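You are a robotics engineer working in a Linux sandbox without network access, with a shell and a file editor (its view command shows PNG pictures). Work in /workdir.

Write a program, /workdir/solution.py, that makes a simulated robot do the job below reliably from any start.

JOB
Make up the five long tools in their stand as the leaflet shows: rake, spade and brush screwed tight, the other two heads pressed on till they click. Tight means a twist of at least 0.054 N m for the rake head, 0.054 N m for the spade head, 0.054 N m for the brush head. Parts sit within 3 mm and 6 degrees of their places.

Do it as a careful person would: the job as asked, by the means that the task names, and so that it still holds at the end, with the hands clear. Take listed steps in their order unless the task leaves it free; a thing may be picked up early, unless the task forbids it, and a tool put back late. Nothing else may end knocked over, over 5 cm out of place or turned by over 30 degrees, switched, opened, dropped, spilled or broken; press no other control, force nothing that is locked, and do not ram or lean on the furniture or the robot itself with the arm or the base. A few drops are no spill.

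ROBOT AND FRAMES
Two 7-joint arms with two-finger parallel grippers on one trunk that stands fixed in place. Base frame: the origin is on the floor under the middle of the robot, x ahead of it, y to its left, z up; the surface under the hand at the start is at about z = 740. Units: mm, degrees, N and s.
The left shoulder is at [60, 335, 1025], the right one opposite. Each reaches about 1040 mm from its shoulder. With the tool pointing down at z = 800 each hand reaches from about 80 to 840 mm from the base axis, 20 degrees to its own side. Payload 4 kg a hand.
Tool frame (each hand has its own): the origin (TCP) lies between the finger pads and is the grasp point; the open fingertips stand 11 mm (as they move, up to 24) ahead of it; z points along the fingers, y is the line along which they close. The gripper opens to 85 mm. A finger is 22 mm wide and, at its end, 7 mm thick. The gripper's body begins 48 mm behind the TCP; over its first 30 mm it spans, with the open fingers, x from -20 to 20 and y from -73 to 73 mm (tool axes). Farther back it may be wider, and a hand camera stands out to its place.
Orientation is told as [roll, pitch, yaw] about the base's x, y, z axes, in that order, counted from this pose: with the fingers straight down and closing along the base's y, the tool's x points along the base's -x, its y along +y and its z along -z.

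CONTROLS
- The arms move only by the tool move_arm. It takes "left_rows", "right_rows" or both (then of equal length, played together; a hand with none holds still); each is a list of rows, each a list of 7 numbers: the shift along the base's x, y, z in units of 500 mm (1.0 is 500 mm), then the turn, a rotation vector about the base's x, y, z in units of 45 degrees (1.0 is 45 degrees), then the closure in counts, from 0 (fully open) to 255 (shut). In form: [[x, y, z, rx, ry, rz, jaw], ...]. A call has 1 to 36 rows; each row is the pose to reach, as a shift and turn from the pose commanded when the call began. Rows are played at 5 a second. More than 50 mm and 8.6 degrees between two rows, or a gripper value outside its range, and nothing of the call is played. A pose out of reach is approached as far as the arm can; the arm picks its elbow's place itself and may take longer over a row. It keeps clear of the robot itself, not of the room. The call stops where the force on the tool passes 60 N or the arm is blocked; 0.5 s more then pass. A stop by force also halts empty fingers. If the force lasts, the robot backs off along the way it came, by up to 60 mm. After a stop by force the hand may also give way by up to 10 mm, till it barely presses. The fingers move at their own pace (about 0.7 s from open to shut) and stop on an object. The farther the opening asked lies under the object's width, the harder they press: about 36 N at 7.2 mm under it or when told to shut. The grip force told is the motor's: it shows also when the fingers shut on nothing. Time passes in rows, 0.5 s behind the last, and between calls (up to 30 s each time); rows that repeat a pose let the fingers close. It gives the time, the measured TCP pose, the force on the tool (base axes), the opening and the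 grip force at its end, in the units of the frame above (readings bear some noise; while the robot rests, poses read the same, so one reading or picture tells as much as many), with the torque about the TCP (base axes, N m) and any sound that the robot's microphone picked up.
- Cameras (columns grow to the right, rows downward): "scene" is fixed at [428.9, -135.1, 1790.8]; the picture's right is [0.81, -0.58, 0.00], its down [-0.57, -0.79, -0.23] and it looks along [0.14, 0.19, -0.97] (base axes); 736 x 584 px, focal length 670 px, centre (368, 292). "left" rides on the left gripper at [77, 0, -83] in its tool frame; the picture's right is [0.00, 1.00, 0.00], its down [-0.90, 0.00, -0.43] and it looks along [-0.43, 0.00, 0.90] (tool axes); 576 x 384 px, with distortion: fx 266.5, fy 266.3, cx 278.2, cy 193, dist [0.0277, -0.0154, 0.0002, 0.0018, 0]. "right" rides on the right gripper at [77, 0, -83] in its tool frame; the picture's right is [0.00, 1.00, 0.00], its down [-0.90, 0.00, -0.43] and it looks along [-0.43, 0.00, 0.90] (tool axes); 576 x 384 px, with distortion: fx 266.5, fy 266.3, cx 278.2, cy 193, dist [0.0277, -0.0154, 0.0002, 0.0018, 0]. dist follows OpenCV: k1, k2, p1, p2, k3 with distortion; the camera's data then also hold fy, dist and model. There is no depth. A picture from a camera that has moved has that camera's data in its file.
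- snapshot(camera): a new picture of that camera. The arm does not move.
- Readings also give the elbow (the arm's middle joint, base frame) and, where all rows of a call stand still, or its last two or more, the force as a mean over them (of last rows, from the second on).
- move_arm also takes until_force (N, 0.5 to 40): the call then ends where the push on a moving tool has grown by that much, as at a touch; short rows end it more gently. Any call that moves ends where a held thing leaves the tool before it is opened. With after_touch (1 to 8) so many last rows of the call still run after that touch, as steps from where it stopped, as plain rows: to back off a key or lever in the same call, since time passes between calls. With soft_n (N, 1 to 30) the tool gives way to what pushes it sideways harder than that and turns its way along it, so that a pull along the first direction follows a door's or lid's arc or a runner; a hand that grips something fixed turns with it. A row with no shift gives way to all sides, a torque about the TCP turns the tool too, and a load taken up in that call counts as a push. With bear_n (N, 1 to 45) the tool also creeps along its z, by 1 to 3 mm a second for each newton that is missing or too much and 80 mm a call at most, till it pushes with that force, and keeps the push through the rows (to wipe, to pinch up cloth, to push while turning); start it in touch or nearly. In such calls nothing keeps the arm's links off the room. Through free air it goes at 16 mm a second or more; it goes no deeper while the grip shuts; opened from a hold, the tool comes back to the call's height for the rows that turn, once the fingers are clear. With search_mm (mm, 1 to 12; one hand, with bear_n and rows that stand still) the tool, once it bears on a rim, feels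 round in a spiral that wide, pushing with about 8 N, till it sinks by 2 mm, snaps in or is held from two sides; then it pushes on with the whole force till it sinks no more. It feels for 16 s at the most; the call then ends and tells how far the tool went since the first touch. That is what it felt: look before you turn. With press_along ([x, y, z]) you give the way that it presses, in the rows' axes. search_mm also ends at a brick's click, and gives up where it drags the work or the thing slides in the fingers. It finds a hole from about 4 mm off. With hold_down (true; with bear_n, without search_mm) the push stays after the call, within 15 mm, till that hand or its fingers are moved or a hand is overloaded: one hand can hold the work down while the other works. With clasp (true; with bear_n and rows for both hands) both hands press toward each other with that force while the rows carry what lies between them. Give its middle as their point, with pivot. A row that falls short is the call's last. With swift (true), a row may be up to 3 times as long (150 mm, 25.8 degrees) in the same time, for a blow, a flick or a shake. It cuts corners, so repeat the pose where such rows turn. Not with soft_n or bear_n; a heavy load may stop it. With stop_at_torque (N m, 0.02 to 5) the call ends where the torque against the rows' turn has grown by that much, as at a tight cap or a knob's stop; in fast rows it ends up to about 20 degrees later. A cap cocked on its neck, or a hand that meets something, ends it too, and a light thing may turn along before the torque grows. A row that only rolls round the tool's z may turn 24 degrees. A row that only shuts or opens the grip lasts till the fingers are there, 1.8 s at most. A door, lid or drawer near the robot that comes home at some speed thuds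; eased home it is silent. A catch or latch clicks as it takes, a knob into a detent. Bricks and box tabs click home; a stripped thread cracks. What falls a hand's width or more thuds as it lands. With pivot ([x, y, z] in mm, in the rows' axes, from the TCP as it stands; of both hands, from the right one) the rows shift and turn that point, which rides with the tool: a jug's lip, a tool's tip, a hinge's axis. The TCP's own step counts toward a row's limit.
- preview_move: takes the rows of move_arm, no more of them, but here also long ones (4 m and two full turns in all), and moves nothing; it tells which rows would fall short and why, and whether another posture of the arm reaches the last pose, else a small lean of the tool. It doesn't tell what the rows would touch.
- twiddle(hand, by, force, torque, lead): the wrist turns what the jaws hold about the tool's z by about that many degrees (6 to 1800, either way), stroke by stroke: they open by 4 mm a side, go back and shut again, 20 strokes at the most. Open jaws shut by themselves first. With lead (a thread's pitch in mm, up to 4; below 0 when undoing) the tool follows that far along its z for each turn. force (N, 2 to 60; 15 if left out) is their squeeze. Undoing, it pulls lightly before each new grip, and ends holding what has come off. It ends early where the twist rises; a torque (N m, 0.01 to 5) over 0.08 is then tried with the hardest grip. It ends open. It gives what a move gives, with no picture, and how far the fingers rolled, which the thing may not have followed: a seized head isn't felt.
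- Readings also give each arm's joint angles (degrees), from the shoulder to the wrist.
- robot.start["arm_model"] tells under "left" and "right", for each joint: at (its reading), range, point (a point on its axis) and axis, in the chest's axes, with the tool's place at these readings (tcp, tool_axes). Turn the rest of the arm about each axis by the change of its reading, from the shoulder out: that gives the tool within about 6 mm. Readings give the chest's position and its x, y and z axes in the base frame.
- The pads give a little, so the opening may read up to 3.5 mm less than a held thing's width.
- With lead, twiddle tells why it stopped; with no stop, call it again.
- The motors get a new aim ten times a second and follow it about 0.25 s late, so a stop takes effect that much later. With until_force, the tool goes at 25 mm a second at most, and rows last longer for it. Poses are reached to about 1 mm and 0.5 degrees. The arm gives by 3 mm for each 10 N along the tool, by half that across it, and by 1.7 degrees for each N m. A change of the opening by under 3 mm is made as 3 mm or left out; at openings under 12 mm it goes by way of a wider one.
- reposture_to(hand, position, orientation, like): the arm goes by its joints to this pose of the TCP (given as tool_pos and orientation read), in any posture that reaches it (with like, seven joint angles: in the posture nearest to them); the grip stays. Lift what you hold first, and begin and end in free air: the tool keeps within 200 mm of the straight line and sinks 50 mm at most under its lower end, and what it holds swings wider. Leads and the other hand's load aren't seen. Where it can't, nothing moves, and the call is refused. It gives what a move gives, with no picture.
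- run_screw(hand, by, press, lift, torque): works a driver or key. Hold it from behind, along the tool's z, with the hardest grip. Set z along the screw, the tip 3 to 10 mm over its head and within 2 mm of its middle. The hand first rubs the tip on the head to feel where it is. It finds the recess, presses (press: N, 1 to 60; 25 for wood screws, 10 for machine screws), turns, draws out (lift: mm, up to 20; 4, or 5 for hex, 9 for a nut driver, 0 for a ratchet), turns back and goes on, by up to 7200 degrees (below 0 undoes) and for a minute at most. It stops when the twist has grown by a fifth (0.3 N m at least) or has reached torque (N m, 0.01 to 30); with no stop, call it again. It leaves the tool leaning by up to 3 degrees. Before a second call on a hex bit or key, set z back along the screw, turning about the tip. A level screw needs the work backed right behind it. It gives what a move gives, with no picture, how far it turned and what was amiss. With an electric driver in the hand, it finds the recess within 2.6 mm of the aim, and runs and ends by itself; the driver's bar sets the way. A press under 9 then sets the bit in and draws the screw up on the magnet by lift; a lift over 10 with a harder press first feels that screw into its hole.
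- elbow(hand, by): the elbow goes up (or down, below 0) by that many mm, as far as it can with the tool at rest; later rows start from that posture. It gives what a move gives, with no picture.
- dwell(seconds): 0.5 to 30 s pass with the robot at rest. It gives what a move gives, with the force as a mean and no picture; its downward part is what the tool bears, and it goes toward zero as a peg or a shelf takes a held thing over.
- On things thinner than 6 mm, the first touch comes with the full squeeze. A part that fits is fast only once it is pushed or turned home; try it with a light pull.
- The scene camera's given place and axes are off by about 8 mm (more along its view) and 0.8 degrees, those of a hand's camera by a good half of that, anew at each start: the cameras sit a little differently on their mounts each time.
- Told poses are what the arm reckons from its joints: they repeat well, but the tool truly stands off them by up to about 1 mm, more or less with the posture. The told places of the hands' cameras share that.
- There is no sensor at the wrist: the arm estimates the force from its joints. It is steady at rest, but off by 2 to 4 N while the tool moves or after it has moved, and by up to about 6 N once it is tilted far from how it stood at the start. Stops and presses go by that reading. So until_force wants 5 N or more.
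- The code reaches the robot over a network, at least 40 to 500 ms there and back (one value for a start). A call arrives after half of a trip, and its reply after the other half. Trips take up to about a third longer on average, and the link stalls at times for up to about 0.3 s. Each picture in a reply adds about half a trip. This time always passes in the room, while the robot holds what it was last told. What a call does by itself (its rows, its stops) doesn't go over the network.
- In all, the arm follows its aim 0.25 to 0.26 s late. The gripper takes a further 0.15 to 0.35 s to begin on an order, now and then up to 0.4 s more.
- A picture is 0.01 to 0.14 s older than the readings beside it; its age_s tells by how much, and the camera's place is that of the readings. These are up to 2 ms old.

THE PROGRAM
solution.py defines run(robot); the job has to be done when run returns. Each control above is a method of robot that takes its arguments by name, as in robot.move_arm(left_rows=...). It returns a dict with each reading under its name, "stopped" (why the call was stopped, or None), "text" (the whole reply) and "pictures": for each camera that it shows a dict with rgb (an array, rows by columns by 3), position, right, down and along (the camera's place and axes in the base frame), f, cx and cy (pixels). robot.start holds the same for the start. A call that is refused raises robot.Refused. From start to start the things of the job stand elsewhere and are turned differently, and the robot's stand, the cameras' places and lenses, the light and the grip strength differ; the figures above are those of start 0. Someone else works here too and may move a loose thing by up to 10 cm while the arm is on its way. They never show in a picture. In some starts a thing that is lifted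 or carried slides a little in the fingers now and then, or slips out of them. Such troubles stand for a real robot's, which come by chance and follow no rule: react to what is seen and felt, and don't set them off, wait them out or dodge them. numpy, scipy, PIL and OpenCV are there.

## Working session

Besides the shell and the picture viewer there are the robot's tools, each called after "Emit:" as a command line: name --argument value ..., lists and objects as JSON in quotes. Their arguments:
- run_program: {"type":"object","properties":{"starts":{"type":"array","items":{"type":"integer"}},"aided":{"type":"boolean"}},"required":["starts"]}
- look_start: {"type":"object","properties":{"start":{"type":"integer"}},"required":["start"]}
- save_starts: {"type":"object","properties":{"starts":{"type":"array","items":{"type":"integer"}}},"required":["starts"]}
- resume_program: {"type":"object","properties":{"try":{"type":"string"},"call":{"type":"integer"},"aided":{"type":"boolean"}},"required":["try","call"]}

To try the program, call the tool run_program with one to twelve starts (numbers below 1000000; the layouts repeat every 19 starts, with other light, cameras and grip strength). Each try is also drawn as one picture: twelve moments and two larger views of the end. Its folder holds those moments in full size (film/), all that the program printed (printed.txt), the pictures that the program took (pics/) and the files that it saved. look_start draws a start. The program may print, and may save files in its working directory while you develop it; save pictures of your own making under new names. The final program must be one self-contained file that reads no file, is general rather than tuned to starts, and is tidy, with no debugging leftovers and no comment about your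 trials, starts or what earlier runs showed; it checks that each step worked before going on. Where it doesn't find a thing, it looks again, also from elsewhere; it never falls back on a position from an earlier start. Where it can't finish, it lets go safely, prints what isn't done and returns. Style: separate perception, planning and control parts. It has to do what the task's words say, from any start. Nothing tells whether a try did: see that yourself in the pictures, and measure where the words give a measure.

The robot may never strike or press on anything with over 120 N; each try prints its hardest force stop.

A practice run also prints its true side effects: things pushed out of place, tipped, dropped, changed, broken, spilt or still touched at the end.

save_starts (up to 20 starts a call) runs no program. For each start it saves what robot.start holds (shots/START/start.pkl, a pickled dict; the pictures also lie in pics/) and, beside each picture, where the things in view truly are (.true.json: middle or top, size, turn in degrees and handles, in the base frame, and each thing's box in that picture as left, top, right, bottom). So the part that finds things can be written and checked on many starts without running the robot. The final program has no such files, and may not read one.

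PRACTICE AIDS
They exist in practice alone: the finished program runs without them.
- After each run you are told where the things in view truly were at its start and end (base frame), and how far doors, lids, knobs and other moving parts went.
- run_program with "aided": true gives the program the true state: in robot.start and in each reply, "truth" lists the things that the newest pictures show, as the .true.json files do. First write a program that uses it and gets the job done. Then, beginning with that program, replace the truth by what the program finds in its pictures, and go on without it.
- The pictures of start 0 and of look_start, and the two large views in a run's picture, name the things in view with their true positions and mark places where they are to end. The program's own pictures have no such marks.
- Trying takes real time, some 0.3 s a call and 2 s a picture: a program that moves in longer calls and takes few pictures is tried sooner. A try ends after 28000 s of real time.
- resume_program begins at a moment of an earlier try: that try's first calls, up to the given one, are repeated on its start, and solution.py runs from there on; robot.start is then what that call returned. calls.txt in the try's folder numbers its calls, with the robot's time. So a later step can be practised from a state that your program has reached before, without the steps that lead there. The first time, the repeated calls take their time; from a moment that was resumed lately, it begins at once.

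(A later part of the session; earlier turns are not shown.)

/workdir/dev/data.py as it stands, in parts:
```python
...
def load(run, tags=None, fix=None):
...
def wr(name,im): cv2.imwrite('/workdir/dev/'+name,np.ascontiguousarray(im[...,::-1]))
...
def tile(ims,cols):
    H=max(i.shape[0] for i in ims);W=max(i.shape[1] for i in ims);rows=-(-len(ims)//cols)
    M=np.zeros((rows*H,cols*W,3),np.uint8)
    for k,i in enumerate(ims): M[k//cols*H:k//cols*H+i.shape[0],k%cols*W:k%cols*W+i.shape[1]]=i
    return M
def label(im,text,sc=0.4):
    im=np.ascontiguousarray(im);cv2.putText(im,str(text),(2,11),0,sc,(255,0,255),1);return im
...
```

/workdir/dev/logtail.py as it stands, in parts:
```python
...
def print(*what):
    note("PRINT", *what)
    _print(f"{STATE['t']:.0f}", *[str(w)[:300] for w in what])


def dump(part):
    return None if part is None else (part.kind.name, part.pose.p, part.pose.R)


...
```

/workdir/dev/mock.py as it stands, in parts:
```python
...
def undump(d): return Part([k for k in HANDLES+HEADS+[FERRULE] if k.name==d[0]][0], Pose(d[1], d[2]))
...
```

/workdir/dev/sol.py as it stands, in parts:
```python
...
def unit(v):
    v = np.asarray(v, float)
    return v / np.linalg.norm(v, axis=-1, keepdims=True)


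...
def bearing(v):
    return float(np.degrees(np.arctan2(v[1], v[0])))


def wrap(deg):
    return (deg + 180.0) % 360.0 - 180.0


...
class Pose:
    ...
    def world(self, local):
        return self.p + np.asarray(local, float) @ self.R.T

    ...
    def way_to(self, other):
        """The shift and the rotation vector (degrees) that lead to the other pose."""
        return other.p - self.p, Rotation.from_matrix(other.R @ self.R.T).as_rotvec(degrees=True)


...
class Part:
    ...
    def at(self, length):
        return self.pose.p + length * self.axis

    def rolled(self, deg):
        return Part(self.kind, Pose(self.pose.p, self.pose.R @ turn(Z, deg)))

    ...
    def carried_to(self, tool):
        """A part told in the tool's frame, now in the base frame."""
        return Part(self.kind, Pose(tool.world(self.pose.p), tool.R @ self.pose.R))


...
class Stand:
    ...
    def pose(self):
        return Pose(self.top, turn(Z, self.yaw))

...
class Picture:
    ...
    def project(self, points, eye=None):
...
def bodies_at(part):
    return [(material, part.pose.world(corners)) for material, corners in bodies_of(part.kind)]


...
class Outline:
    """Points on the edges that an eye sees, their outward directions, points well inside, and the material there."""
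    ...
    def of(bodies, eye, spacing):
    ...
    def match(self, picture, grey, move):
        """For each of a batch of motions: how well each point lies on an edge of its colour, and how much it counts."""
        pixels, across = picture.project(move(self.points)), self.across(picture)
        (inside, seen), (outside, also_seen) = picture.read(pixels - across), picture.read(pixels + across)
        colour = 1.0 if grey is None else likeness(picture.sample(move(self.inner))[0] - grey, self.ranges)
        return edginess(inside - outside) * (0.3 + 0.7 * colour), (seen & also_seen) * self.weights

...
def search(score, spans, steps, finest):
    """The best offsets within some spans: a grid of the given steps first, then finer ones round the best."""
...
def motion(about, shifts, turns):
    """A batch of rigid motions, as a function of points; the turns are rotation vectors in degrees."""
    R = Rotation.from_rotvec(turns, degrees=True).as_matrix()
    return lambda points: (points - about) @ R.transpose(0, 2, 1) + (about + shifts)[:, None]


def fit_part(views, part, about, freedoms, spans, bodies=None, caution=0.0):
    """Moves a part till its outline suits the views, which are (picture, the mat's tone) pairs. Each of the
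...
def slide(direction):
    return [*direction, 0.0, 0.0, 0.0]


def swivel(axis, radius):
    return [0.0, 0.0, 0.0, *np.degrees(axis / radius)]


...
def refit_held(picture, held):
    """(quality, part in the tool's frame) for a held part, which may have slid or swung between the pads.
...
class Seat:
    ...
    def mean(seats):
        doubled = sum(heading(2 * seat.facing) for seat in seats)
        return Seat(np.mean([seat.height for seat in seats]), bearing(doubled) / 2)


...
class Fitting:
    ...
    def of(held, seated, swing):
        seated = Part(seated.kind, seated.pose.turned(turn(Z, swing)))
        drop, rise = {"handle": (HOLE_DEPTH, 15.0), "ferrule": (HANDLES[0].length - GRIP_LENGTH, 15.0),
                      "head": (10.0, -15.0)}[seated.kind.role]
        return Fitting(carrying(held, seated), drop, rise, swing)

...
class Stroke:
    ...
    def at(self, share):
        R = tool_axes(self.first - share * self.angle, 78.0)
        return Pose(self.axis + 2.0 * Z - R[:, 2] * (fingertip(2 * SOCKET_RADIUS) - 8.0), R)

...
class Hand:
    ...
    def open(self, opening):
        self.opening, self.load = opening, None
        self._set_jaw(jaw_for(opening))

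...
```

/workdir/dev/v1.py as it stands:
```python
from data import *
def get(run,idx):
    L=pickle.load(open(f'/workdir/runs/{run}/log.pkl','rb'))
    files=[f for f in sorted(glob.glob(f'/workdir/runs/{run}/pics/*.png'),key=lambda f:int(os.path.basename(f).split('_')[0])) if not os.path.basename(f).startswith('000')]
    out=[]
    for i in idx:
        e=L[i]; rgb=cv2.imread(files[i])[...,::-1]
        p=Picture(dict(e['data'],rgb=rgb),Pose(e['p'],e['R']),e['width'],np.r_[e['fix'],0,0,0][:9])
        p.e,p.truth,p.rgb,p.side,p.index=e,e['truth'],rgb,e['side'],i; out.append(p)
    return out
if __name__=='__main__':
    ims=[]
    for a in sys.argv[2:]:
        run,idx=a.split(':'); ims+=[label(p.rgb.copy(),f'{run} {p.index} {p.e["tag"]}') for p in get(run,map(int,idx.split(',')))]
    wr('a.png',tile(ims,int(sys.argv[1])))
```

```bash
cd /workdir/dev; grep -v "refit_stand\|twist\|heard" ../runs/040_start53/trace.txt | sed -E 's/([0-9]\.[0-9][0-9])[0-9]+/\1/g; s/np.float64//g; s/ +/ /g' | cut -c1-150 | head -150
```

```text
[0s c0 p0] make_up rake 0 cpu 0
[0s c0 p0] pick rake [ 647. -240. 745.] right [0.0, 0.0, 6.0, 0.0, 1.0, 0.0, 0.0] 
[583s c6 p1] refit_loose q 0.70 moved [1.3 1.9 0. ] err [-0.7 -0.1 0.1] tilt 101
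[590s c11 p1] fit rake 0 
[591s c13 p2] refit_held q 0.68 moved [ 0.5 -0.1 0.3] 0.0deg w 14.0 err [-1.3 -0.5 -0.1] tilt 100
[602s c19 p3] refit_held q 0.65 moved [-1.5 0.1 -0.8] 0.0deg w 13.7 err [ 0.6 -0.4 -2.2] tilt 38
[609s c24 p3] sink -> of 18.0 at 6.0 N: tcp [738.2 122.3 902.4] f [-2.1 1.6 3.2] w 13.7 base z 901.4
[611s c25 p3] sink -> of 16.0 at 13.0 N: tcp [738.3 122.3 902. ] f [-0.5 1.1 2.4] w 13.7 base z 901.2
[612s c27 p4] refit_held q 0.69 moved [ 0.6 -0.4 0.4] 0.0deg w 13.7 err [ 2.4 -0.5 -1.2] tilt 1
[615s c29 p4] square_up 
[622s c34 p5] refit_seated q 0.60 h 3.4 f 4.7 true err [-0.6 0.6 -2.8] tilt 0 yaw 8
[646s c43 p6] refit_seated q 0.53 h 3.0 f 9.4 true err [-0.2 0.9 -2.6] tilt 0 yaw 8
[646s c43 p6] reach_round 
[652s c47 p7] refit_seated q 0.60 h 2.9 f 10.1 true err [-0.5 1.1 -2.6] tilt 0 yaw 8
[659s c53 p8] YAW follow [(903.0, 0, 85.0)] handle [(-103.0, 830.0)] hand -115.7 905.6 [ 1.7 1.5 -1.2]
[662s c56 p9] YAW shut [(903.0, 0, 85.0)] handle [(-103.0, 830.0)] hand -115.7 905.7 [ 1.6 1.6 -1.3]
[664s c59 p10] YAW go [(907.0, 0, 85.0)] handle [(-103.0, 834.0)] hand -115.7 909.5 [ 3. 1.1 -2.2]
[666s c62 p11] YAW follow [(907.0, 0, 89.0)] handle [(-100.0, 834.0)] hand -111.1 910.1 [ 2.4 1.7 -1.7]
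[668s c63 p11] sink -> of 18.0 at 13.0 N: tcp [739.1 124.4 905.3] f [2.7 1.9 1.8] w 13.7
[669s c65 p12] YAW sink [(903.0, 0, 88.0)] handle [(-101.0, 830.0)] hand -111.1 905.4 [3.3 1.5 3.4]
[672s c68 p13] YAW open [(903.0, 0, 88.0)] handle [(-101.0, 830.0)] hand -111.1 905.3 [3.4 1.8 0.3]
[674s c71 p14] YAW go [(903.0, 0, 88.0)] handle [(-101.0, 830.0)] hand -113.1 905.5 [3.5 0.7 0.1]
[676s c74 p15] YAW go [(903.0, 0, 88.0)] handle [(-101.0, 830.0)] hand -113.1 917.4 [2.5 0.8 0. ]
[687s c80 p16] refit_seated q 0.65 h 3.1 f 10.7 true err [-0.6 0.7 -3.2] tilt 0 yaw 11
[698s c85 p17] refit_seated q 0.57 h 3.0 f 12.5 true err [-0.1 1.2 -2.5] tilt 0 yaw 11
[698s c85 p17] reach_round 
[714s c92 p18] refit_seated q 0.60 h 2.6 f 12.6 true err [-0.7 0.7 -2.5] tilt 0 yaw 11
[720s c98 p19] YAW follow [(903.0, 0, 88.0)] handle [(-101.0, 830.0)] hand -107.6 905.5 [3.1 2.2 1.4]
[723s c101 p20] YAW shut [(903.0, 0, 88.0)] handle [(-101.0, 830.0)] hand -107.7 905.5 [3.1 2. 1.3]
[725s c104 p21] YAW go [(908.0, 0, 88.0)] handle [(-101.0, 834.0)] hand -107.6 910.0 [ 2.1 1.9 -1.1]
[728s c107 p22] YAW follow [(908.0, 0, 77.0)] handle [(-106.0, 834.0)] hand -119.3 909.9 [ 2.2 0.9 -0.7]
[730s c108 p22] sink -> of 18.0 at 13.0 N: tcp [740.7 125.9 905.2] f [1.9 1.3 0.4] w 13.7
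[731s c110 p23] YAW sink [(903.0, 0, 77.0)] handle [(-105.0, 830.0)] hand -119.3 905.4 [3.2 1. 2.8]
[733s c113 p24] YAW open [(903.0, 0, 77.0)] handle [(-105.0, 830.0)] hand -119.3 904.5 [ 2.9 1. -0.1]
[735s c116 p25] YAW go [(903.0, 0, 77.0)] handle [(-105.0, 830.0)] hand -113.6 905.0 [2. 2.3 1.1]
[738s c119 p26] YAW go [(903.0, 0, 77.0)] handle [(-105.0, 830.0)] hand -113.5 916.1 [ 1.5 0.7 -0.5]
[749s c125 p27] refit_seated q 0.65 h 3.2 f 0.0 true err [-0.5 0.8 -2.9] tilt 0 yaw 0
[760s c130 p28] refit_seated q 0.55 h 2.8 f 1.4 true err [-0.3 0.9 -2.7] tilt 0 yaw 0
[760s c130 p28] screw 
[760s c130 p28] reach_round 
[775s c137 p29] refit_seated q 0.58 h 2.6 f 3.1 true err [-0.4 1.1 -2.6] tilt 0 yaw 0
[1057s c240 p30] refit_seated q 0.65 h 0.2 f 6.0 true err [-0.7 1. -0. ] tilt 0 yaw 7
[1069s c245 p31] refit_seated q 0.53 h -0.2 f 8.6 true err [-0.2 1.1 0.2] tilt 0 yaw 7
[1069s c245 p31] make_up spade 1 cpu 7
[1069s c245 p31] pick spade [ 472. -171. 745.] right [0.0, 0.0, 6.0, 0.0, 1.0, 0.0, 0.0] 
[1086s c253 p32] refit_loose q 0.72 moved [0. 0. 0.] err [-0.4 0.2 -0.2] tilt 99
[1093s c258 p32] fit spade 1 
[1094s c260 p33] refit_held q 0.66 moved [-0.3 -0.8 -0.1] 8.8deg w 13.7 err [-0.4 -0.5 0.6] tilt 99
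[1102s c264 p34] refit_held q 0.61 moved [-1.5 0.2 -0.8] 2.3deg w 13.7 err [-0.9 0.8 -1.3] tilt 37
[1110s c269 p34] sink -> of 18.0 at 6.0 N: tcp [726. 65.3 904.3] f [-0.5 1.5 1.9] w 13.7 base z 901.8
[1112s c270 p34] sink -> of 16.0 at 13.0 N: tcp [726.5 65.2 903.6] f [-0.1 2.4 2.3] w 13.7 base z 901.3
[1114s c272 p35] refit_held q 0.69 moved [0.8 0.2 0.5] 0.6deg w 13.7 err [ 0.8 0.6 -0.6] tilt 0
[1116s c274 p35] square_up 
[1124s c279 p36] refit_seated q 0.58 h 2.8 f 0.9 true err [-0.5 1.3 -2.9] tilt 0 yaw 2
[1145s c287 p37] refit_seated q 0.46 h 3.0 f 2.5 true err [ 0. 1.2 -3. ] tilt 0 yaw 2
[1145s c287 p37] reach_round 
[1154s c292 p38] refit_seated q 0.45 h 2.7 f 8.4 true err [-0.3 1.2 -2.7] tilt 0 yaw 2
[1161s c298 p39] YAW follow [(903.0, 0, 79.0)] handle [(-104.0, 830.0)] hand -94.2 906.0 [3.1 3.4 0.7]
[1164s c301 p40] YAW shut [(903.0, 0, 79.0)] handle [(-104.0, 830.0)] hand -94.3 905.9 [3.3 3.5 0.7]
[1166s c304 p41] YAW go [(907.0, 0, 79.0)] handle [(-104.0, 833.0)] hand -94.3 909.0 [ 2.8 2.9 -1.5]
[1168s c307 p42] YAW follow [(907.0, 0, 65.0)] handle [(-106.0, 834.0)] hand -107.8 910.0 [ 2.8 2.1 -1.1]
[1170s c308 p42] sink -> of 18.0 at 13.0 N: tcp [726.7 69.7 905.6] f [1.4 2.9 0.3] w 13.7
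[1171s c310 p43] YAW sink [(903.0, 0, 62.0)] handle [(-105.0, 830.0)] hand -107.7 905.5 [2.6 2.7 2.7]
[1174s c313 p44] YAW open [(903.0, 0, 62.0)] handle [(-105.0, 830.0)] hand -107.7 905.0 [ 2.9 2.9 -0.8]
[1176s c316 p45] YAW go [(903.0, 0, 62.0)] handle [(-105.0, 830.0)] hand -101.0 904.9 [2.7 2.6 1.1]
[1179s c319 p46] YAW go [(903.0, 0, 62.0)] handle [(-105.0, 830.0)] hand -101.0 916.8 [ 2.8 2.4 -0.5]
[1187s c324 p47] refit_seated q 0.58 h 3.0 f -14.3 true err [-0.3 0.5 -3. ] tilt 0 yaw -15
[1198s c330 p48] refit_seated q 0.40 h 3.1 f -8.5 true err [-0.1 0.5 -2.9] tilt 0 yaw -15
[1198s c330 p48] reach_round 
[1212s c336 p49] refit_seated q 0.61 h 2.4 f -6.9 true err [-0.1 0.1 -2.5] tilt 0 yaw -15
[1218s c342 p50] YAW follow [(903.0, 0, 62.0)] handle [(-105.0, 830.0)] hand -106.6 906.1 [2.2 0.2 0.8]
[1221s c345 p51] YAW shut [(903.0, 0, 62.0)] handle [(-105.0, 830.0)] hand -106.5 906.2 [2.2 0.3 0.9]
[1223s c348 p52] YAW go [(907.0, 0, 62.0)] handle [(-105.0, 834.0)] hand -106.6 909.8 [ 1.6 1.1 -0.9]
[1225s c351 p53] YAW follow [(907.0, 0, 73.0)] handle [(-101.0, 834.0)] hand -95.3 910.3 [ 1.6 1.4 -0.4]
[1228s c352 p53] sink -> of 18.0 at 13.0 N: tcp [725.8 66.1 906.1] f [1.8 0.9 0.8] w 13.7
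[1229s c354 p54] YAW sink [(903.0, 0, 72.0)] handle [(-102.0, 830.0)] hand -95.2 906.0 [2.1 1.4 2.5]
[1231s c357 p55] YAW open [(903.0, 0, 72.0)] handle [(-102.0, 830.0)] hand -95.3 904.9 [1. 0.4 0.6]
[1233s c360 p56] YAW go [(903.0, 0, 72.0)] handle [(-102.0, 830.0)] hand -100.8 905.0 [ 2.3 1.1 -1. ]
[1236s c363 p57] YAW go [(903.0, 0, 72.0)] handle [(-102.0, 830.0)] hand -100.8 916.8 [4.3 3.2 0.3]
[1244s c368 p58] refit_seated q 0.61 h 3.0 f -5.8 true err [-0.2 0.4 -3. ] tilt 0 yaw -5
[1256s c374 p59] refit_seated q 0.43 h 2.9 f -3.0 true err [-0.2 0.3 -3. ] tilt 0 yaw -5
[1256s c374 p59] reach_round 
[1269s c380 p60] refit_seated q 0.55 h 2.3 f -0.6 true err [-0.2 0. -2.6] tilt 0 yaw -5
[1276s c386 p61] YAW follow [(903.0, 0, 72.0)] handle [(-102.0, 830.0)] hand -103.0 906.2 [ 3.3 1.7 -0.2]
[1278s c389 p62] YAW shut [(903.0, 0, 72.0)] handle [(-102.0, 830.0)] hand -103.0 906.2 [ 3.2 1.8 -0.1]
[1281s c392 p63] YAW go [(907.0, 0, 72.0)] handle [(-102.0, 834.0)] hand -103.0 910.0 [ 2.9 1.2 -2. ]
[1283s c395 p64] YAW follow [(907.0, 0, 75.0)] handle [(-101.0, 834.0)] hand -98.6 910.1 [ 3.6 0.7 -0.2]
[1285s c396 p64] sink -> of 18.0 at 13.0 N: tcp [726. 66.9 905.6] f [3.4 2.4 2.9] w 13.7
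[1286s c398 p65] YAW sink [(903.0, 0, 73.0)] handle [(-103.0, 830.0)] hand -98.5 905.7 [3.9 1.5 2.7]
[1289s c401 p66] YAW open [(903.0, 0, 73.0)] handle [(-103.0, 830.0)] hand -98.6 905.0 [3.6 1.9 1.5]
[1291s c404 p67] YAW go [(903.0, 0, 73.0)] handle [(-103.0, 830.0)] hand -101.1 905.5 [3. 2. 0.9]
[1294s c407 p68] YAW go [(903.0, 0, 73.0)] handle [(-103.0, 830.0)] hand -101.1 917.3 [ 3.7 3. -1.2]
[1302s c412 p69] refit_seated q 0.61 h 3.0 f -4.2 true err [-0.2 0.5 -3. ] tilt 0 yaw -4
[1314s c418 p70] refit_seated q 0.44 h 2.8 f -2.2 true err [ 0. 0.6 -2.8] tilt 0 yaw -4
[1314s c418 p70] reach_round 
[1327s c424 p71] refit_seated q 0.54 h 2.6 f 0.8 true err [-0.4 0.1 -2.7] tilt 0 yaw -4
[1335s c431 p72] YAW follow [(903.0, 0, 73.0)] handle [(-103.0, 830.0)] hand -102.4 905.9 [ 2.1 1.9 -0.1]
[1337s c434 p73] YAW shut [(903.0, 0, 73.0)] handle [(-103.0, 830.0)] hand -102.4 905.9 [ 2. 1.9 -0.1]
[1339s c437 p74] YAW go [(907.0, 0, 73.0)] handle [(-103.0, 834.0)] hand -102.4 909.8 [ 2. 2. -1.5]
[1342s c440 p75] YAW follow [(907.0, 0, 75.0)] handle [(-101.0, 834.0)] hand -99.5 909.6 [ 2.9 2.1 -1.4]
[1344s c441 p75] sink -> of 18.0 at 13.0 N: tcp [725.5 67. 905.2] f [3.6 3.5 1.2] w 13.7
[1345s c443 p76] YAW sink [(903.0, 0, 73.0)] handle [(-103.0, 830.0)] hand -99.4 905.3 [4.1 3.2 3.1]
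[1347s c446 p77] YAW open [(903.0, 0, 73.0)] handle [(-103.0, 830.0)] hand -99.4 904.8 [3.4 3.4 0.4]
[1349s c449 p78] YAW go [(903.0, 0, 73.0)] handle [(-103.0, 830.0)] hand -100.9 905.7 [ 1.8 3.3 -0.4]
[1352s c452 p79] YAW go [(903.0, 0, 73.0)] handle [(-103.0, 830.0)] hand -100.9 916.6 [ 3.1 2.6 -1.8]
[1352s c452 p79] screw 
[1352s c452 p79] reach_round 
[1357s c456 p80] refit_seated q 0.54 h 2.3 f -5.5 true err [-0.2 0. -2.3] tilt 0 yaw -4
[1550s c523 p81] refit_seated q 0.61 h 0.0 f -0.0 true err [-0.4 0.5 -0. ] tilt 0 yaw 0
[1561s c529 p82] refit_seated q 0.47 h -0.1 f 1.7 true err [-0.2 0.5 0.1] tilt 0 yaw 0
[1561s c529 p82] make_up wiper 4 cpu 13
[1561s c529 p82] pick wiper [ 627. -331. 748.] right [0.0, 0.0, 6.0, 0.0, 1.0, 0.0, 0.0] 
[1578s c537 p83] refit_loose q 0.64 moved [-0.8 -0.7 0. ] err [-0.9 -0.2 0. ] tilt 90
[1584s c542 p83] fit wiper 4 
[1585s c544 p84] refit_held q 0.69 moved [ 0.5 -0.8 0.3] 0.0deg w 14.0 err [-0.6 -0.2 -0.3] tilt 90
[1596s c549 p85] refit_held q 0.62 moved [-0.6 0.4 -0.3] 0.0deg w 14.0 err [ 0.6 0.2 -0.7] tilt 28
[1603s c553 p85] sink -> of 18.0 at 6.0 N: tcp [686.1 -91.9 910.3] f [-0.1 0.2 0.9] w 14.0 base z 906.7
[1607s c556 p85] sink -> of 18.0 at 6.0 N: tcp [688.8 -91.3 910.1] f [-0.7 2.4 1.3] w 14.0 base z 906.6
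[1612s c561 p85] sink -> of 18.0 at 6.0 N: tcp [684.2 -90.9 912.2] f [-0.9 2.1 0.6] w 14.0 base z 908.6
[1617s c567 p85] sink -> of 18.0 at 6.0 N: tcp [686.5 -93.7 912.7] f [-0.1 -1. 1.5] w 14.0 base z 909.2
[1621s c571 p85] sink -> of 18.0 at 6.0 N: tcp [686.7 -88.6 912.5] f [-1.5 0. 1.2] w 14.0 base z 908.9
[1625s c575 p85] sink -> of 18.0 at 6.0 N: tcp [691.3 -92.7 912.9] f [-1.2 2.2 0.3] w 14.0 base z 909.3
[1631s c581 p85] sink -> of 18.0 at 6.0 N: tcp [681.5 -89.4 912.5] f [-1. 0.2 1.3] w 14.0 base z 908.9
[1637s c587 p86] refit_held q 0.63 moved [-0.2 0.2 -0.1] 0.0deg w 14.0 err [ 0.7 0.5 -1.4] tilt 28
[1644s c591 p86] sink -> of 18.0 at 6.0 N: tcp [687. -90.9 910.4] f [-0.5 1.4 2.1] w 14.0 base z 906.6
[1649s c595 p86] sink -> of 18.0 at 6.0 N: tcp [689. -91.2 909.1] f [-0.2 2.8 0.1] w 14.0 base z 905.3
[1655s c600 p86] sink -> of 18.0 at 6.0 N: tcp [683.8 -90.9 908.5] f [-0.6 1.1 -0.2] w 14.0 base z 904.7
[1659s c603 p86] sink -> of 18.0 at 6.0 N: tcp [686. -93.3 908. ] f [-0.7 0.7 -1.5] w 14.0 base z 904.4
[1665s c609 p86] sink -> of 18.0 at 6.0 N: tcp [687.3 -88.8 908.2] f [-1.5 0. 1.7] w 14.0 base z 904.6
[1669s c613 p86] sink -> of 18.0 at 6.0 N: tcp [690.9 -92. 908.6] f [-1. 1.8 1.3] w 14.0 base z 904.7
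[1675s c619 p86] sink -> of 18.0 at 6.0 N: tcp [682.1 -90.2 908.6] f [0.1 1.1 1.2] w 14.0 base z 904.9
[1681s c625 p87] refit_held q 0.68 moved [ 0.1 -0. 0.1] 0.0deg w 14.0 err [ 0.5 -0.4 -0.9] tilt 28
[1690s c632 p87] sink -> of 18.0 at 6.0 N: tcp [686.2 -91.5 908.6] f [-0.5 2.1 0.8] w 14.0 base z 905.0
[1694s c636 p87] sink -> of 18.0 at 6.0 N: tcp [688.8 -91.8 908.7] f [-0.2 1.7 1.2] w 14.0 base z 905.0
[1698s c639 p87] sink -> of 18.0 at 6.0 N: tcp [683.9 -91.6 908.5] f [-0.8 1.8 1.3] w 14.0 base z 904.8
[1704s c645 p87] sink -> of 18.0 at 6.0 N: tcp [685.5 -93.6 908.4] f [-0.3 1.3 1.3] w 14.0 base z 904.8
[1707s c648 p87] sink -> of 18.0 at 6.0 N: tcp [687.6 -89.4 908.5] f [-1. 1.8 3. ] w 14.0 base z 904.8
[1712s c652 p87] sink -> of 18.0 at 6.0 N: tcp [690.8 -92.7 908.2] f [-2.1 1.3 2.5] w 14.0 base z 904.5
[1716s c656 p87] sink -> of 18.0 at 6.0 N: tcp [683. -90.8 908.1] f [-2. 1.8 2.5] w 14.0 base z 904.6
[1722s c662 p88] refit_held q 0.62 moved [0. 0.2 0. ] 0.0deg w 14.0 err [ 0.7 -0.1 -1.5] tilt 28
[1729s c667 p88] sink -> of 18.0 at 6.0 N: tcp [686.5 -92. 910.3] f [-0.5 1.9 1.9] w 14.0 base z 906.8
[1734s c672 p88] sink -> of 18.0 at 6.0 N: tcp [689.3 -91.5 910.2] f [-2.5 2.8 0.4] w 14.0 base z 906.7
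[1738s c676 p88] sink -> of 18.0 at 6.0 N: tcp [684.2 -90.3 911.9] f [-2.7 1.4 0.3] w 14.0 base z 908.2
[1742s c680 p88] sink -> of 18.0 at 6.0 N: tcp [686.1 -93.4 912. ] f [-0.7 1. 0.3] w 14.0 base z 908.3
[1745s c683 p88] sink -> of 18.0 at 6.0 N: tcp [687. -89.5 912.9] f [-0.3 1.8 2.1] w 14.0 base z 909.2
[1751s c689 p88] sink -> of 18.0 at 6.0 N: tcp [692. -92. 912.6] f [-1.3 1.3 -0.1] w 14.0 base z 909.1
[1755s c693 p88] sink -> of 18.0 at 6.0 N: tcp [682.5 -90.2 912.3] f [-0.7 0.6 2.2] w 14.0 base z 908.8
[1758s c696 p88] PRINT Setback: the wiper did not go in.
[1758s c696 p88] take_stock cpu 15
[1758s c696 p88] put_down 
```

```bash
cd /workdir/dev; grep -v "refit_stand\|twist\|heard\|YAW" ../runs/040_start53/trace.txt | sed -E 's/([0-9]\.[0-9][0-9])[0-9]+/\1/g; s/np.float64//g; s/ +/ /g' | cut -c1-130 | awk '/did not go in/{f=1} f' | head -40; python - <<'E'
from v1 import *
for p in get('040_start53',[1,2,3,4,32,33,34,35]):
    n=p.e['task'][0]; t=[t for t in p.truth if t['name'].startswith(n)][0]
    print(p.index,n,p.e['tag'],'tool y',round(bearing(p.tool.R[:,1]),1),t['yaw'],t['tilt'],t['size'])
E
```

```text
[1758s c696 p88] PRINT Setback: the wiper did not go in.
[1758s c696 p88] take_stock cpu 15
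[1758s c696 p88] put_down 
[1815s c730 p95] refit_seated q 0.15 h 3.3 f -15.4 true err [174.8 55.2 174.7] tilt 90 yaw 13
[1825s c735 p96] refit_seated q 0.11 h -8.4 f 9.3 true err [174.7 54.6 174.9] tilt 90 yaw 13
[1836s c740 p97] refit_seated q 0.13 h 4.9 f 2.6 true err [174.6 54.9 174.6] tilt 90 yaw 13
[1849s c746 p98] refit_seated q 0.10 h 4.0 f -4.1 true err [174.9 54.6 174.9] tilt 90 yaw 13
[1849s c746 p98] find_parts 1/1 wip:0.59
[1849s c746 p98] make_up wiper 4 cpu 18
[1849s c746 p98] pick wiper [ 528. -149. 748.] left [0.0, 0.0, 6.0, 0.0, 1.0, 0.0, 0.0] 
[1860s c752 p99] refit_loose q 0.72 moved [-1.1 -0.5 0. ] err [-1.1 0.5 0. ] tilt 90
[1867s c757 p99] fit wiper 4 
[1868s c759 p100] refit_held q 0.71 moved [ 1. -0.3 0.6] 0.0deg w 14.0 err [-0.9 -0. -0.5] tilt 90
[1878s c764 p101] refit_held q 0.66 moved [-0. -0.1 -0. ] 0.0deg w 14.0 err [-0.5 0.3 -0.6] tilt 28
[1884s c768 p101] sink -> of 18.0 at 6.0 N: tcp [685.9 -92.1 908.4] f [2.8 4.1 0.4] w 14.0 base z 905.9
[1889s c773 p101] sink -> of 18.0 at 6.0 N: tcp [688.1 -92. 908.4] f [1.9 2.2 0.6] w 14.0 base z 906.0
[1895s c778 p101] sink -> of 18.0 at 6.0 N: tcp [684.2 -91.2 908.5] f [3.5 3.2 1.1] w 14.0 base z 906.1
[1900s c782 p101] sink -> of 18.0 at 6.0 N: tcp [686.2 -93.6 908.4] f [4. 3.5 1.9] w 14.0 base z 906.1
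[1905s c787 p101] sink -> of 18.0 at 6.0 N: tcp [686.3 -89.2 908.4] f [3. 2.8 1. ] w 14.0 base z 905.9
[1910s c792 p101] sink -> of 18.0 at 6.0 N: tcp [689.6 -93.3 911.6] f [ 2.9 2.5 -0.2] w 14.0 base z 909.2
[1915s c798 p101] sink -> of 18.0 at 6.0 N: tcp [682.3 -90.5 912.7] f [2.9 3.5 1. ] w 14.0 base z 910.2
[1921s c804 p101] sink -> of 18.0 at 6.0 N: tcp [686. -91.9 910. ] f [1.4 4.1 0.4] w 14.0 base z 907.6
[1926s c810 p101] sink -> of 18.0 at 6.0 N: tcp [688.8 -93.4 912.6] f [3.7 4.3 0.4] w 14.0 base z 910.1
[1932s c816 p101] sink -> of 18.0 at 6.0 N: tcp [684. -91. 910.6] f [3.3 4.6 1.3] w 14.0 base z 908.1
[1937s c821 p101] sink -> of 18.0 at 6.0 N: tcp [685.1 -93.9 912.6] f [3.7 4. 1.6] w 14.0 base z 910.1
[1941s c825 p101] sink -> of 18.0 at 6.0 N: tcp [686.9 -89.4 912.7] f [2.5 3.7 0.7] w 14.0 base z 910.2
[1947s c831 p102] refit_held q 0.67 moved [ 0. -0. 0.] 0.0deg w 14.0 err [-0.5 0.2 -0. ] tilt 28
[1953s c835 p102] sink -> of 18.0 at 6.0 N: tcp [686.1 -91.7 909.2] f [3.6 4.2 0.9] w 13.7 base z 906.8
[1957s c838 p102] sink -> of 18.0 at 6.0 N: tcp [688.4 -91.6 908.2] f [2.6 2.6 1.3] w 13.7 base z 905.7
[1961s c842 p102] sink -> of 18.0 at 6.0 N: tcp [683.9 -91.2 908.5] f [ 3.5 3.5 -0.3] w 13.7 base z 906.0
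[1965s c846 p102] sink -> of 18.0 at 6.0 N: tcp [686.5 -94.2 908.2] f [2.1 4.7 0.5] w 13.7 base z 905.7
[1970s c851 p102] sink -> of 18.0 at 6.0 N: tcp [687.1 -89.3 908.3] f [ 1.3 3.3 -0.4] w 13.7 base z 905.9
[1974s c854 p102] sink -> of 18.0 at 6.0 N: tcp [689.6 -93.3 909. ] f [ 1.4 3. -1.6] w 13.7 base z 906.5
[1979s c859 p102] sink -> of 18.0 at 6.0 N: tcp [682. -89.9 912.6] f [3. 3.7 0.8] w 13.7 base z 910.1
[1984s c865 p102] sink -> of 18.0 at 6.0 N: tcp [688.2 -92.7 912.5] f [3.7 4.6 1.6] w 13.7 base z 910.1
[1988s c868 p102] sink -> of 18.0 at 6.0 N: tcp [684.2 -91.1 911. ] f [1.5 3.3 1.7] w 13.7 base z 908.5
[1991s c872 p102] sink -> of 18.0 at 6.0 N: tcp [686.2 -94.3 912.6] f [3.2 3.5 2.1] w 13.7 base z 910.2
[1996s c876 p102] sink -> of 18.0 at 6.0 N: tcp [687.6 -89.2 912.6] f [2.8 5.6 0.2] w 13.7 base z 910.2
[2002s c882 p103] refit_held q 0.66 moved [ 0.1 -0. 0.1] 0.0deg w 13.7 err [ 0.4 0.7 -0.3] tilt 29
[2008s c886 p103] sink -> of 18.0 at 6.0 N: tcp [686.1 -92.4 910. ] f [3.2 5.2 1.9] w 13.7 base z 907.8
1 rake check_hold tool y -90.8 88.0 100 [28.0, 14.0, 44.0]
2 rake check_hold tool y -103.0 82.0 38 [28.0, 14.0, 44.0]
3 rake check_hold tool y -103.4 85.0 1 [28.0, 14.0, 44.0]
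4 rake inspect tool y -63.1 85.0 0 [28.0, 14.0, 44.0]
32 spade check_hold tool y -33.0 148.0 99 [24.0, 14.0, 52.0]
33 spade check_hold tool y -94.4 79.0 37 [24.0, 14.0, 52.0]
34 spade check_hold tool y -92.3 79.0 0 [24.0, 14.0, 52.0]
35 spade inspect tool y -63.4 79.0 0 [24.0, 14.0, 52.0]
```

```bash
cd /workdir/dev; cat > t58.py <<'E'
from v1 import *
def rollcases(name):
    out=[]
    for run in sorted(glob.glob('/workdir/runs/0[234]*_*')):
        r=os.path.basename(run)
        if not os.path.exists(run+'/log.pkl') or int(r[:3])<28: continue
        L=pickle.load(open(f'{run}/log.pkl','rb'))
        for i,e in enumerate(L):
            if e['tag']=='check_hold' and e['task'][0]==name and L[i-1]['tag']=='check_hold':
                t=[t for t in e['truth'] if t['name'].startswith(name)]
                if not t or not 15<t[0]['tilt']<45: continue
                rel=wrap(2*(t[0]['yaw']-bearing(e['R'][:,1])))/2
                out.append((r,i,np.degrees(np.arctan(np.tan(np.radians(rel))/np.cos(np.radians(t[0]['tilt']))))))
    return out
def crop(p,part,sc=4,draw=True):
    c=p.project(part.at(part.kind.length*0.55)).astype(int); x0,y0=c[0]-55,c[1]-65
    im=cv2.resize(np.ascontiguousarray(p.rgb[y0:y0+130,x0:x0+110]),None,fx=sc,fy=sc,interpolation=cv2.INTER_CUBIC)
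    im=(255*(im/255.)**0.7).astype(np.uint8)
    if draw:
        for u in p.project(Outline.of(bodies_at(part),p.eye.p,1.2).points): cv2.circle(im,tuple(np.round((u-[x0,y0]+0.5)*sc).astype(int)),1,(255,0,255),-1)
    return im
if __name__=='__main__':
    ims=[]
    for name in ('rake','spade'):
        cs=rollcases(name); pickle.dump(cs,open(f'roll_{name}.pkl','wb')); print(name,len(cs),[round(c[2]) for c in cs])
        for r,i,roll in [cs[k] for k in (6,8,11)]:
            p=get(r,[i])[0]; q,h=refit_held(p,undump(p.e['load'])); part=h.carried_to(p.tool)
            ims.append(label(crop(p,part),f'{r} {roll:.0f}'))
    wr('a.png',tile(ims,3))
E
python t58.py
```

```text
rake 24 [0, 0, -3, -1, -1, 4, -8, -5, -1, 0, 6, 3, -2, 3, 2, 2, 4, 0, 3, 1, 1, -5, 2, 6]
spade 21 [10, 2, -11, -9, -9, -7, 9, 5, 1, 3, 11, 10, 10, -9, -5, 5, 5, 0, 4, -8, -8]
```

View /workdir/dev/a.png

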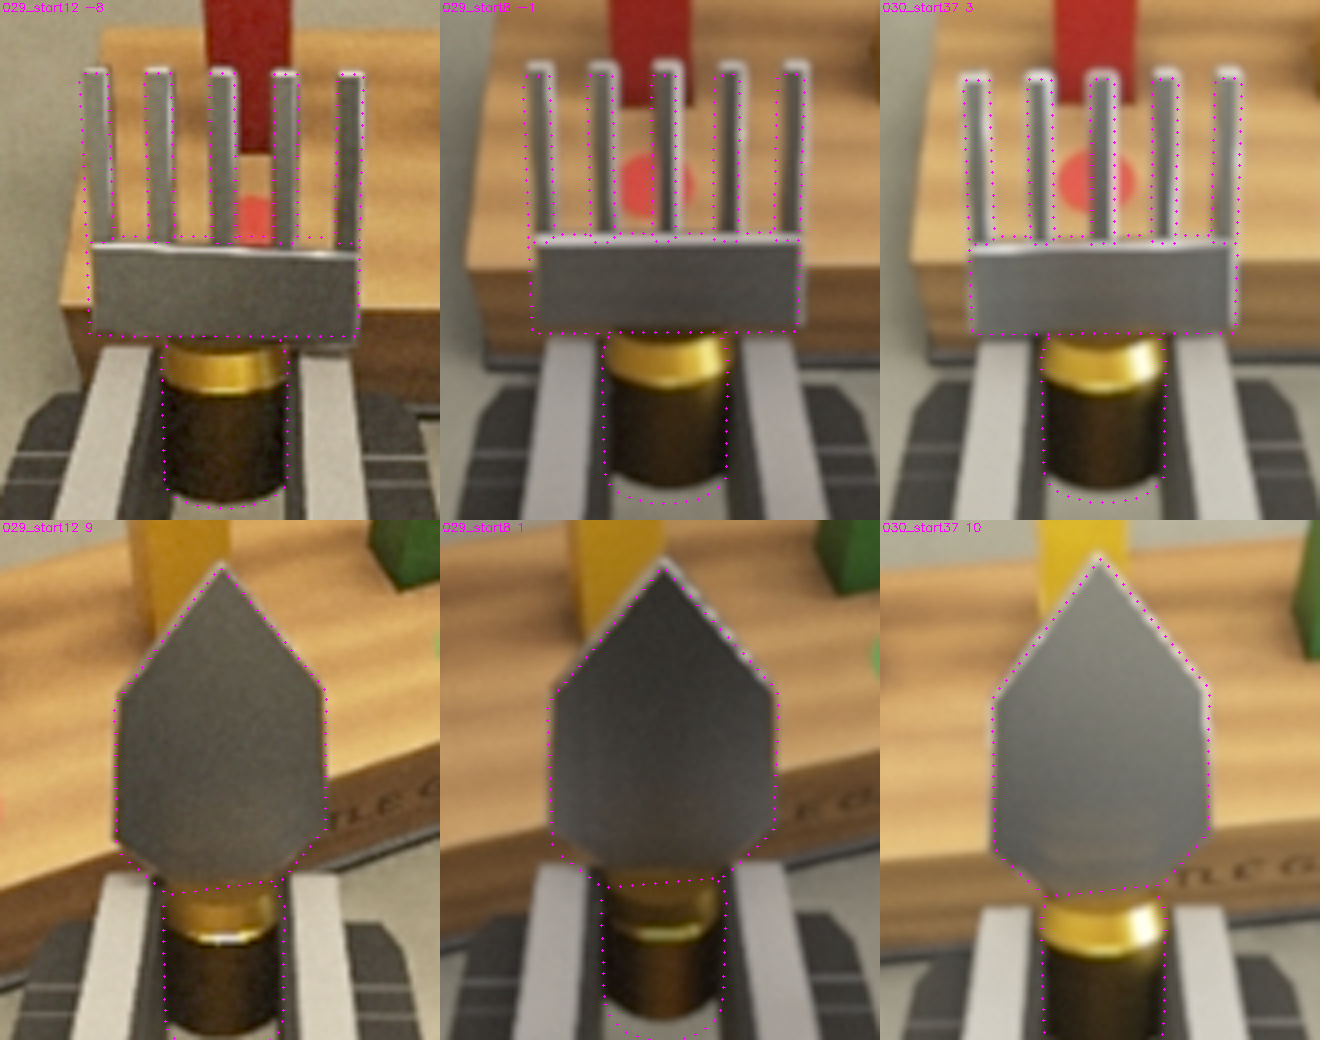

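```bash
cd /workdir/dev; cat > t59.py <<'E'
from t58 import *
for name in ('rake','spade'):
    cs=pickle.load(open(f'roll_{name}.pkl','rb')); res={}
    for r,i,roll in cs:
        p,a=get(r,[i,i-1]); held=undump(a.e['load']); x,y,z=p.tool.R.T
        part=held.carried_to(p.tool); views=[(p,None)]
        view=unit(part.middle-p.eye.p); up=np.cross(y,view)
        q,part=fit_part(views,part,part.middle,[slide(y),slide(up)],[3.0,9.0],caution=0.005)
        B=bodies_at(part); c=part.at(28.0)
        for tag,bodies in (('all',B),('blade',B[1:]),('bar',B[1:2])):
            if tag=='bar' and name=='spade': continue
            for t2,fr,sp in (('s',[slide(3*view)],[1.0]),('sv',[slide(3*view),swivel(view,20.0)],[1.0,0.0]),('svt',[slide(3*view),swivel(view,20.0),swivel(y,12.0)],[1.0,0.0,0.0])):
                q,s=fit_part(views,part,c,[swivel(part.axis,12.0),slide(y),slide(up)]+fr,[2.0,0.0,0.0]+sp,bodies,caution=0.002)
                est=part.pose.way_to(s.pose)[1]@part.axis
                res.setdefault(tag+t2,[]).append((est,roll))
    for k,v in res.items():
        v=np.array(v); d=v[:,0]-v[:,1]; print(name,k.ljust(9),'bias %.1f sd %.1f max %.1f gain %.2f'%(d.mean(),d.std(),abs(d).max(),np.polyfit(v[:,1],v[:,0],1)[0]),d.round().astype(int).tolist())
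E
python t59.py
```

```text
rake alls      bias -0.7 sd 2.9 max 7.7 gain 0.80 [2, -2, 0, 0, -1, -1, 3, 1, -7, 2, -3, -6, -4, -1, 8, -4, 0, 1, -1, -1, 1, -1, -2, -2]
rake allsv     bias -0.6 sd 2.9 max 7.0 gain 0.81 [2, -2, 1, 1, -1, 0, 3, 1, -7, 2, -3, -6, -4, -1, 7, -3, 1, 1, -1, -1, 1, -1, -1, -2]
rake allsvt    bias -0.5 sd 3.2 max 8.3 gain 0.91 [1, -1, 1, 2, -2, 1, 2, 1, -8, 2, -3, -6, -4, -2, 8, -2, 4, 1, -1, -1, 1, -1, -2, -2]
rake blades    bias -0.2 sd 4.1 max 11.9 gain 1.06 [2, -1, 0, -1, 3, 3, 2, 1, -12, 2, -2, -7, -5, -1, 8, -1, 8, 2, -1, -1, 1, -1, -2, -2]
rake bladesv   bias -0.3 sd 4.2 max 11.3 gain 1.11 [2, -1, 1, 2, -3, 3, 2, 1, -11, 2, -2, -7, -6, -1, 8, -2, 9, 2, -1, -1, 1, -1, -1, -2]
rake bladesvt  bias -0.7 sd 4.1 max 11.7 gain 1.06 [2, -1, 1, 1, -4, 3, 2, 1, -12, 2, -2, -9, -7, -1, 7, -3, 6, 2, -1, -1, 1, -1, -1, -2]
rake bars      bias -0.2 sd 1.5 max 4.6 gain 1.18 [0, 0, -1, -1, 3, 0, -3, 1, 1, 0, -1, 0, -5, 3, 0, -1, 0, -1, 1, 0, 0, -2, 0, 0]
rake barsv     bias 4.8 sd 8.7 max 16.4 gain 0.92 [-2, 6, 0, 6, 16, 16, -6, 14, 1, 13, -9, 8, -16, 7, 15, -7, -5, 13, 8, 9, 10, 12, 9, -1]
rake barsvt    bias 5.8 sd 9.0 max 26.9 gain 0.01 [0, 3, 0, 0, 14, 17, 27, 15, 0, 9, -11, -5, -15, 7, 14, 12, 1, 7, 8, 8, 10, 11, 9, 0]
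spade alls      bias -3.2 sd 4.8 max 14.4 gain 0.50 [-4, -4, 0, 0, 5, 0, -5, -5, -5, -8, -14, -3, -7, 2, -1, -7, -12, -3, -1, 0, 6]
spade allsv     bias -2.8 sd 4.6 max 13.6 gain 0.51 [-3, -4, 0, 0, 4, 0, -5, -5, -4, -4, -14, -4, -6, 3, -1, -7, -12, -2, -3, 1, 5]
spade allsvt    bias -1.3 sd 3.2 max 8.4 gain 1.10 [0, 1, -4, -5, 2, -5, 2, -3, -2, -1, 3, 1, -3, 0, 0, -3, -8, -6, 4, 1, -1]
spade blades    bias -0.7 sd 9.2 max 29.7 gain 0.95 [-2, 4, -3, -4, -12, 30, -1, -5, -5, -3, 0, 5, -6, 0, -8, -7, -10, 17, 2, 0, -10]
spade bladesv   bias -2.2 sd 6.9 max 17.7 gain 1.31 [-1, 4, -3, -6, -13, -5, 0, -4, -2, 2, 1, 5, -3, -1, -16, -5, -9, 18, 2, 2, -11]
spade bladesvt  bias -2.8 sd 8.8 max 19.9 gain 0.97 [1, 3, -6, -6, -13, 14, 1, -20, -3, -11, 4, 1, -18, -3, -1, -6, -9, 17, 4, 1, -8]
```

```bash
cd /workdir/dev; cat > t60.py <<'E'
from t58 import *
from scipy.optimize import minimize
cs=pickle.load(open('roll_spade.pkl','rb')); D=[]
for r,i,roll in cs:
    p,a=get(r,[i,i-1]); held=undump(a.e['load']); x,y,z=p.tool.R.T
    part=held.carried_to(p.tool); views=[(p,None)]
    view=unit(part.middle-p.eye.p); up=np.cross(y,view)
    q,part=fit_part(views,part,part.middle,[slide(y),slide(up)],[3.0,9.0],caution=0.005)
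    D.append((p,part,roll,y,view,up))
def blade(P,xs):
    return np.array([[x,side*yy,s] for s,yy in ((P[0],P[1]),(P[2],P[3]),(P[4],P[5]),(P[6],0)) for side in (-1,1) for x in xs])
P0=np.array([17,6.5,22.5,11.5,38.5,11.2,52.])
sx=np.sign((D[0][0].eye.p-D[0][1].middle)@D[0][1].pose.R[:,0]); print('face side',sx)
def run(P,xs,socket,fr_sel,caution=0.002):
    v=[];Q=[]
    for p,part,roll,y,view,up in D:
        bodies=[('steel',part.pose.world(blade(P,xs)))]+bodies_at(part)[:socket]
        fr,sp={'s':([slide(3*view)],[1.0]),'st':([slide(3*view),swivel(y,12.0)],[1.0,1.0]),'':([],[])}[fr_sel]
        q,s=fit_part([(p,None)],part,part.at(28.0),[swivel(part.axis,12.0),slide(y),slide(up)]+fr,[2.0,0.0,0.0]+sp,bodies,caution=caution)
        v.append((part.pose.way_to(s.pose)[1]@part.axis,roll));Q.append(q)
    v=np.array(v); d=v[:,0]-v[:,1]
    print(xs,socket,fr_sel.ljust(3),'q %.3f bias %.1f sd %.1f max %.1f gain %.2f'%(np.mean(Q),d.mean(),d.std(),abs(d).max(),np.polyfit(v[:,1],v[:,0],1)[0]),d.round().astype(int).tolist())
def merit(P,xs):
    Q=[]
    for p,part,roll,y,view,up in D[::2]:
        t=part.rolled(roll)
        o=Outline.of([('steel',t.pose.world(blade(P,xs)))],p.eye.p,0.7)
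        def f(off):
            g,w=o.match(p,None,motion(t.middle,off[:,:1]*y+off[:,1:]*up,np.zeros((len(off),3)))); return (g*w).sum(1)/w.sum(1)
        b=search(f,[1.,1.],[.5,.5],0.05); Q.append(f(b[None])[0])
    return -np.mean(Q)
if __name__=='__main__':
  for xs in ((sx*0.9,),(-0.9,0.9)):
    run(P0,xs,0,'s'); run(P0,xs,0,'st'); run(P0,xs,1,'st')
    r=minimize(merit,P0,args=(xs,),method='Nelder-Mead',options=dict(maxfev=250,initial_simplex=np.r_[[P0],P0+0.7*np.eye(7)])); print(r.x.round(1),r.fun,merit(P0,xs))
    run(r.x,xs,0,''); run(r.x,xs,0,'s'); run(r.x,xs,0,'st'); run(r.x,xs,1,'st')
E
python t60.py
```

```text
face side -1.0
(np.float64(-0.9),) 0 s   q 0.659 bias -1.9 sd 4.4 max 12.4 gain 1.24 [0, 1, -1, -2, -10, -8, 2, 0, -2, -1, 2, 4, 1, 0, 0, -3, -12, -8, 5, -1, -6]
(np.float64(-0.9),) 0 st  q 0.662 bias -2.5 sd 4.5 max 12.9 gain 1.23 [0, 1, -1, -1, -11, -8, 3, -2, -1, -1, 2, 2, 0, 0, -3, -5, -13, -9, 4, -1, -7]
(np.float64(-0.9),) 1 st  q 0.671 bias -0.6 sd 3.3 max 12.4 gain 0.83 [-2, 0, 0, 1, 4, -3, 2, 0, -1, -1, -1, -4, -1, 1, 0, -2, -12, 2, 2, 0, 3]
[16.9  6.9 22.7 11.9 38.5 10.8 51.9] -0.6427950757229527 -0.6309816706352747
(np.float64(-0.9),) 0     q 0.665 bias -1.0 sd 4.7 max 18.3 gain 0.73 [-2, -2, 2, 2, 6, -4, 1, -3, -1, -5, -2, 0, -3, 2, 0, -3, -18, 0, 4, 1, 4]
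(np.float64(-0.9),) 0 s   q 0.668 bias -1.0 sd 3.4 max 12.0 gain 1.16 [-1, 1, -1, -1, -5, -6, 1, 1, -2, -2, 2, 4, 2, 0, 0, -1, -12, -1, 3, -1, -4]
(np.float64(-0.9),) 0 st  q 0.671 bias -1.7 sd 3.9 max 12.2 gain 1.21 [1, 1, -1, -1, -7, -6, 1, 1, -1, -2, 3, 1, 1, 0, -2, -2, -12, -7, 3, 0, -7]
(np.float64(-0.9),) 1 st  q 0.682 bias -0.4 sd 3.3 max 12.4 gain 0.84 [-1, 1, 0, 1, 5, -3, 1, 0, -1, -3, 0, -3, 0, 2, -1, -2, -12, 2, 2, 0, 4]
(-0.9, 0.9) 0 s   q 0.653 bias -0.7 sd 9.2 max 29.7 gain 0.95 [-2, 4, -3, -4, -12, 30, -1, -5, -5, -3, 0, 5, -6, 0, -8, -7, -10, 17, 2, 0, -10]
(-0.9, 0.9) 0 st  q 0.661 bias 0.8 sd 10.5 max 26.5 gain 0.50 [1, 4, -6, -6, 17, 18, -12, -12, -4, -13, 6, 7, -13, -4, 6, -8, -1, 5, 9, -2, 27]
(-0.9, 0.9) 1 st  q 0.671 bias -0.6 sd 3.6 max 8.6 gain 1.21 [0, 2, -4, -4, 2, -9, 5, -2, -2, 0, 5, 0, 1, 0, -1, -1, -8, -2, 6, 0, -1]
[17.4  6.  23.1 11.8 38.5 10.8 51.8] -0.6396001611943665 -0.621685990837683
(-0.9, 0.9) 0     q 0.656 bias -1.6 sd 5.4 max 14.1 gain 0.46 [-5, -4, 2, 3, 7, 0, -3, -6, -4, -8, -8, -3, -8, 5, 1, -5, -14, 5, 2, 2, 6]
(-0.9, 0.9) 0 s   q 0.663 bias 1.0 sd 6.7 max 23.6 gain 0.96 [-2, 1, -2, -3, 24, -1, -1, -1, -4, -3, 4, 6, 3, 0, 0, 0, -8, 12, 3, 1, -9]
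(-0.9, 0.9) 0 st  q 0.666 bias 2.2 sd 12.0 max 30.1 gain 0.44 [2, 1, -7, -6, 1, 29, 8, -10, -3, -7, 9, 1, -23, 13, 9, -5, -8, 2, 10, 0, 30]
(-0.9, 0.9) 1 st  q 0.671 bias 0.2 sd 3.8 max 7.4 gain 1.16 [0, 1, -5, -3, 2, -7, 3, 2, -2, 1, 5, 1, 1, 1, -4, 2, -7, 2, 7, 0, 6]
```

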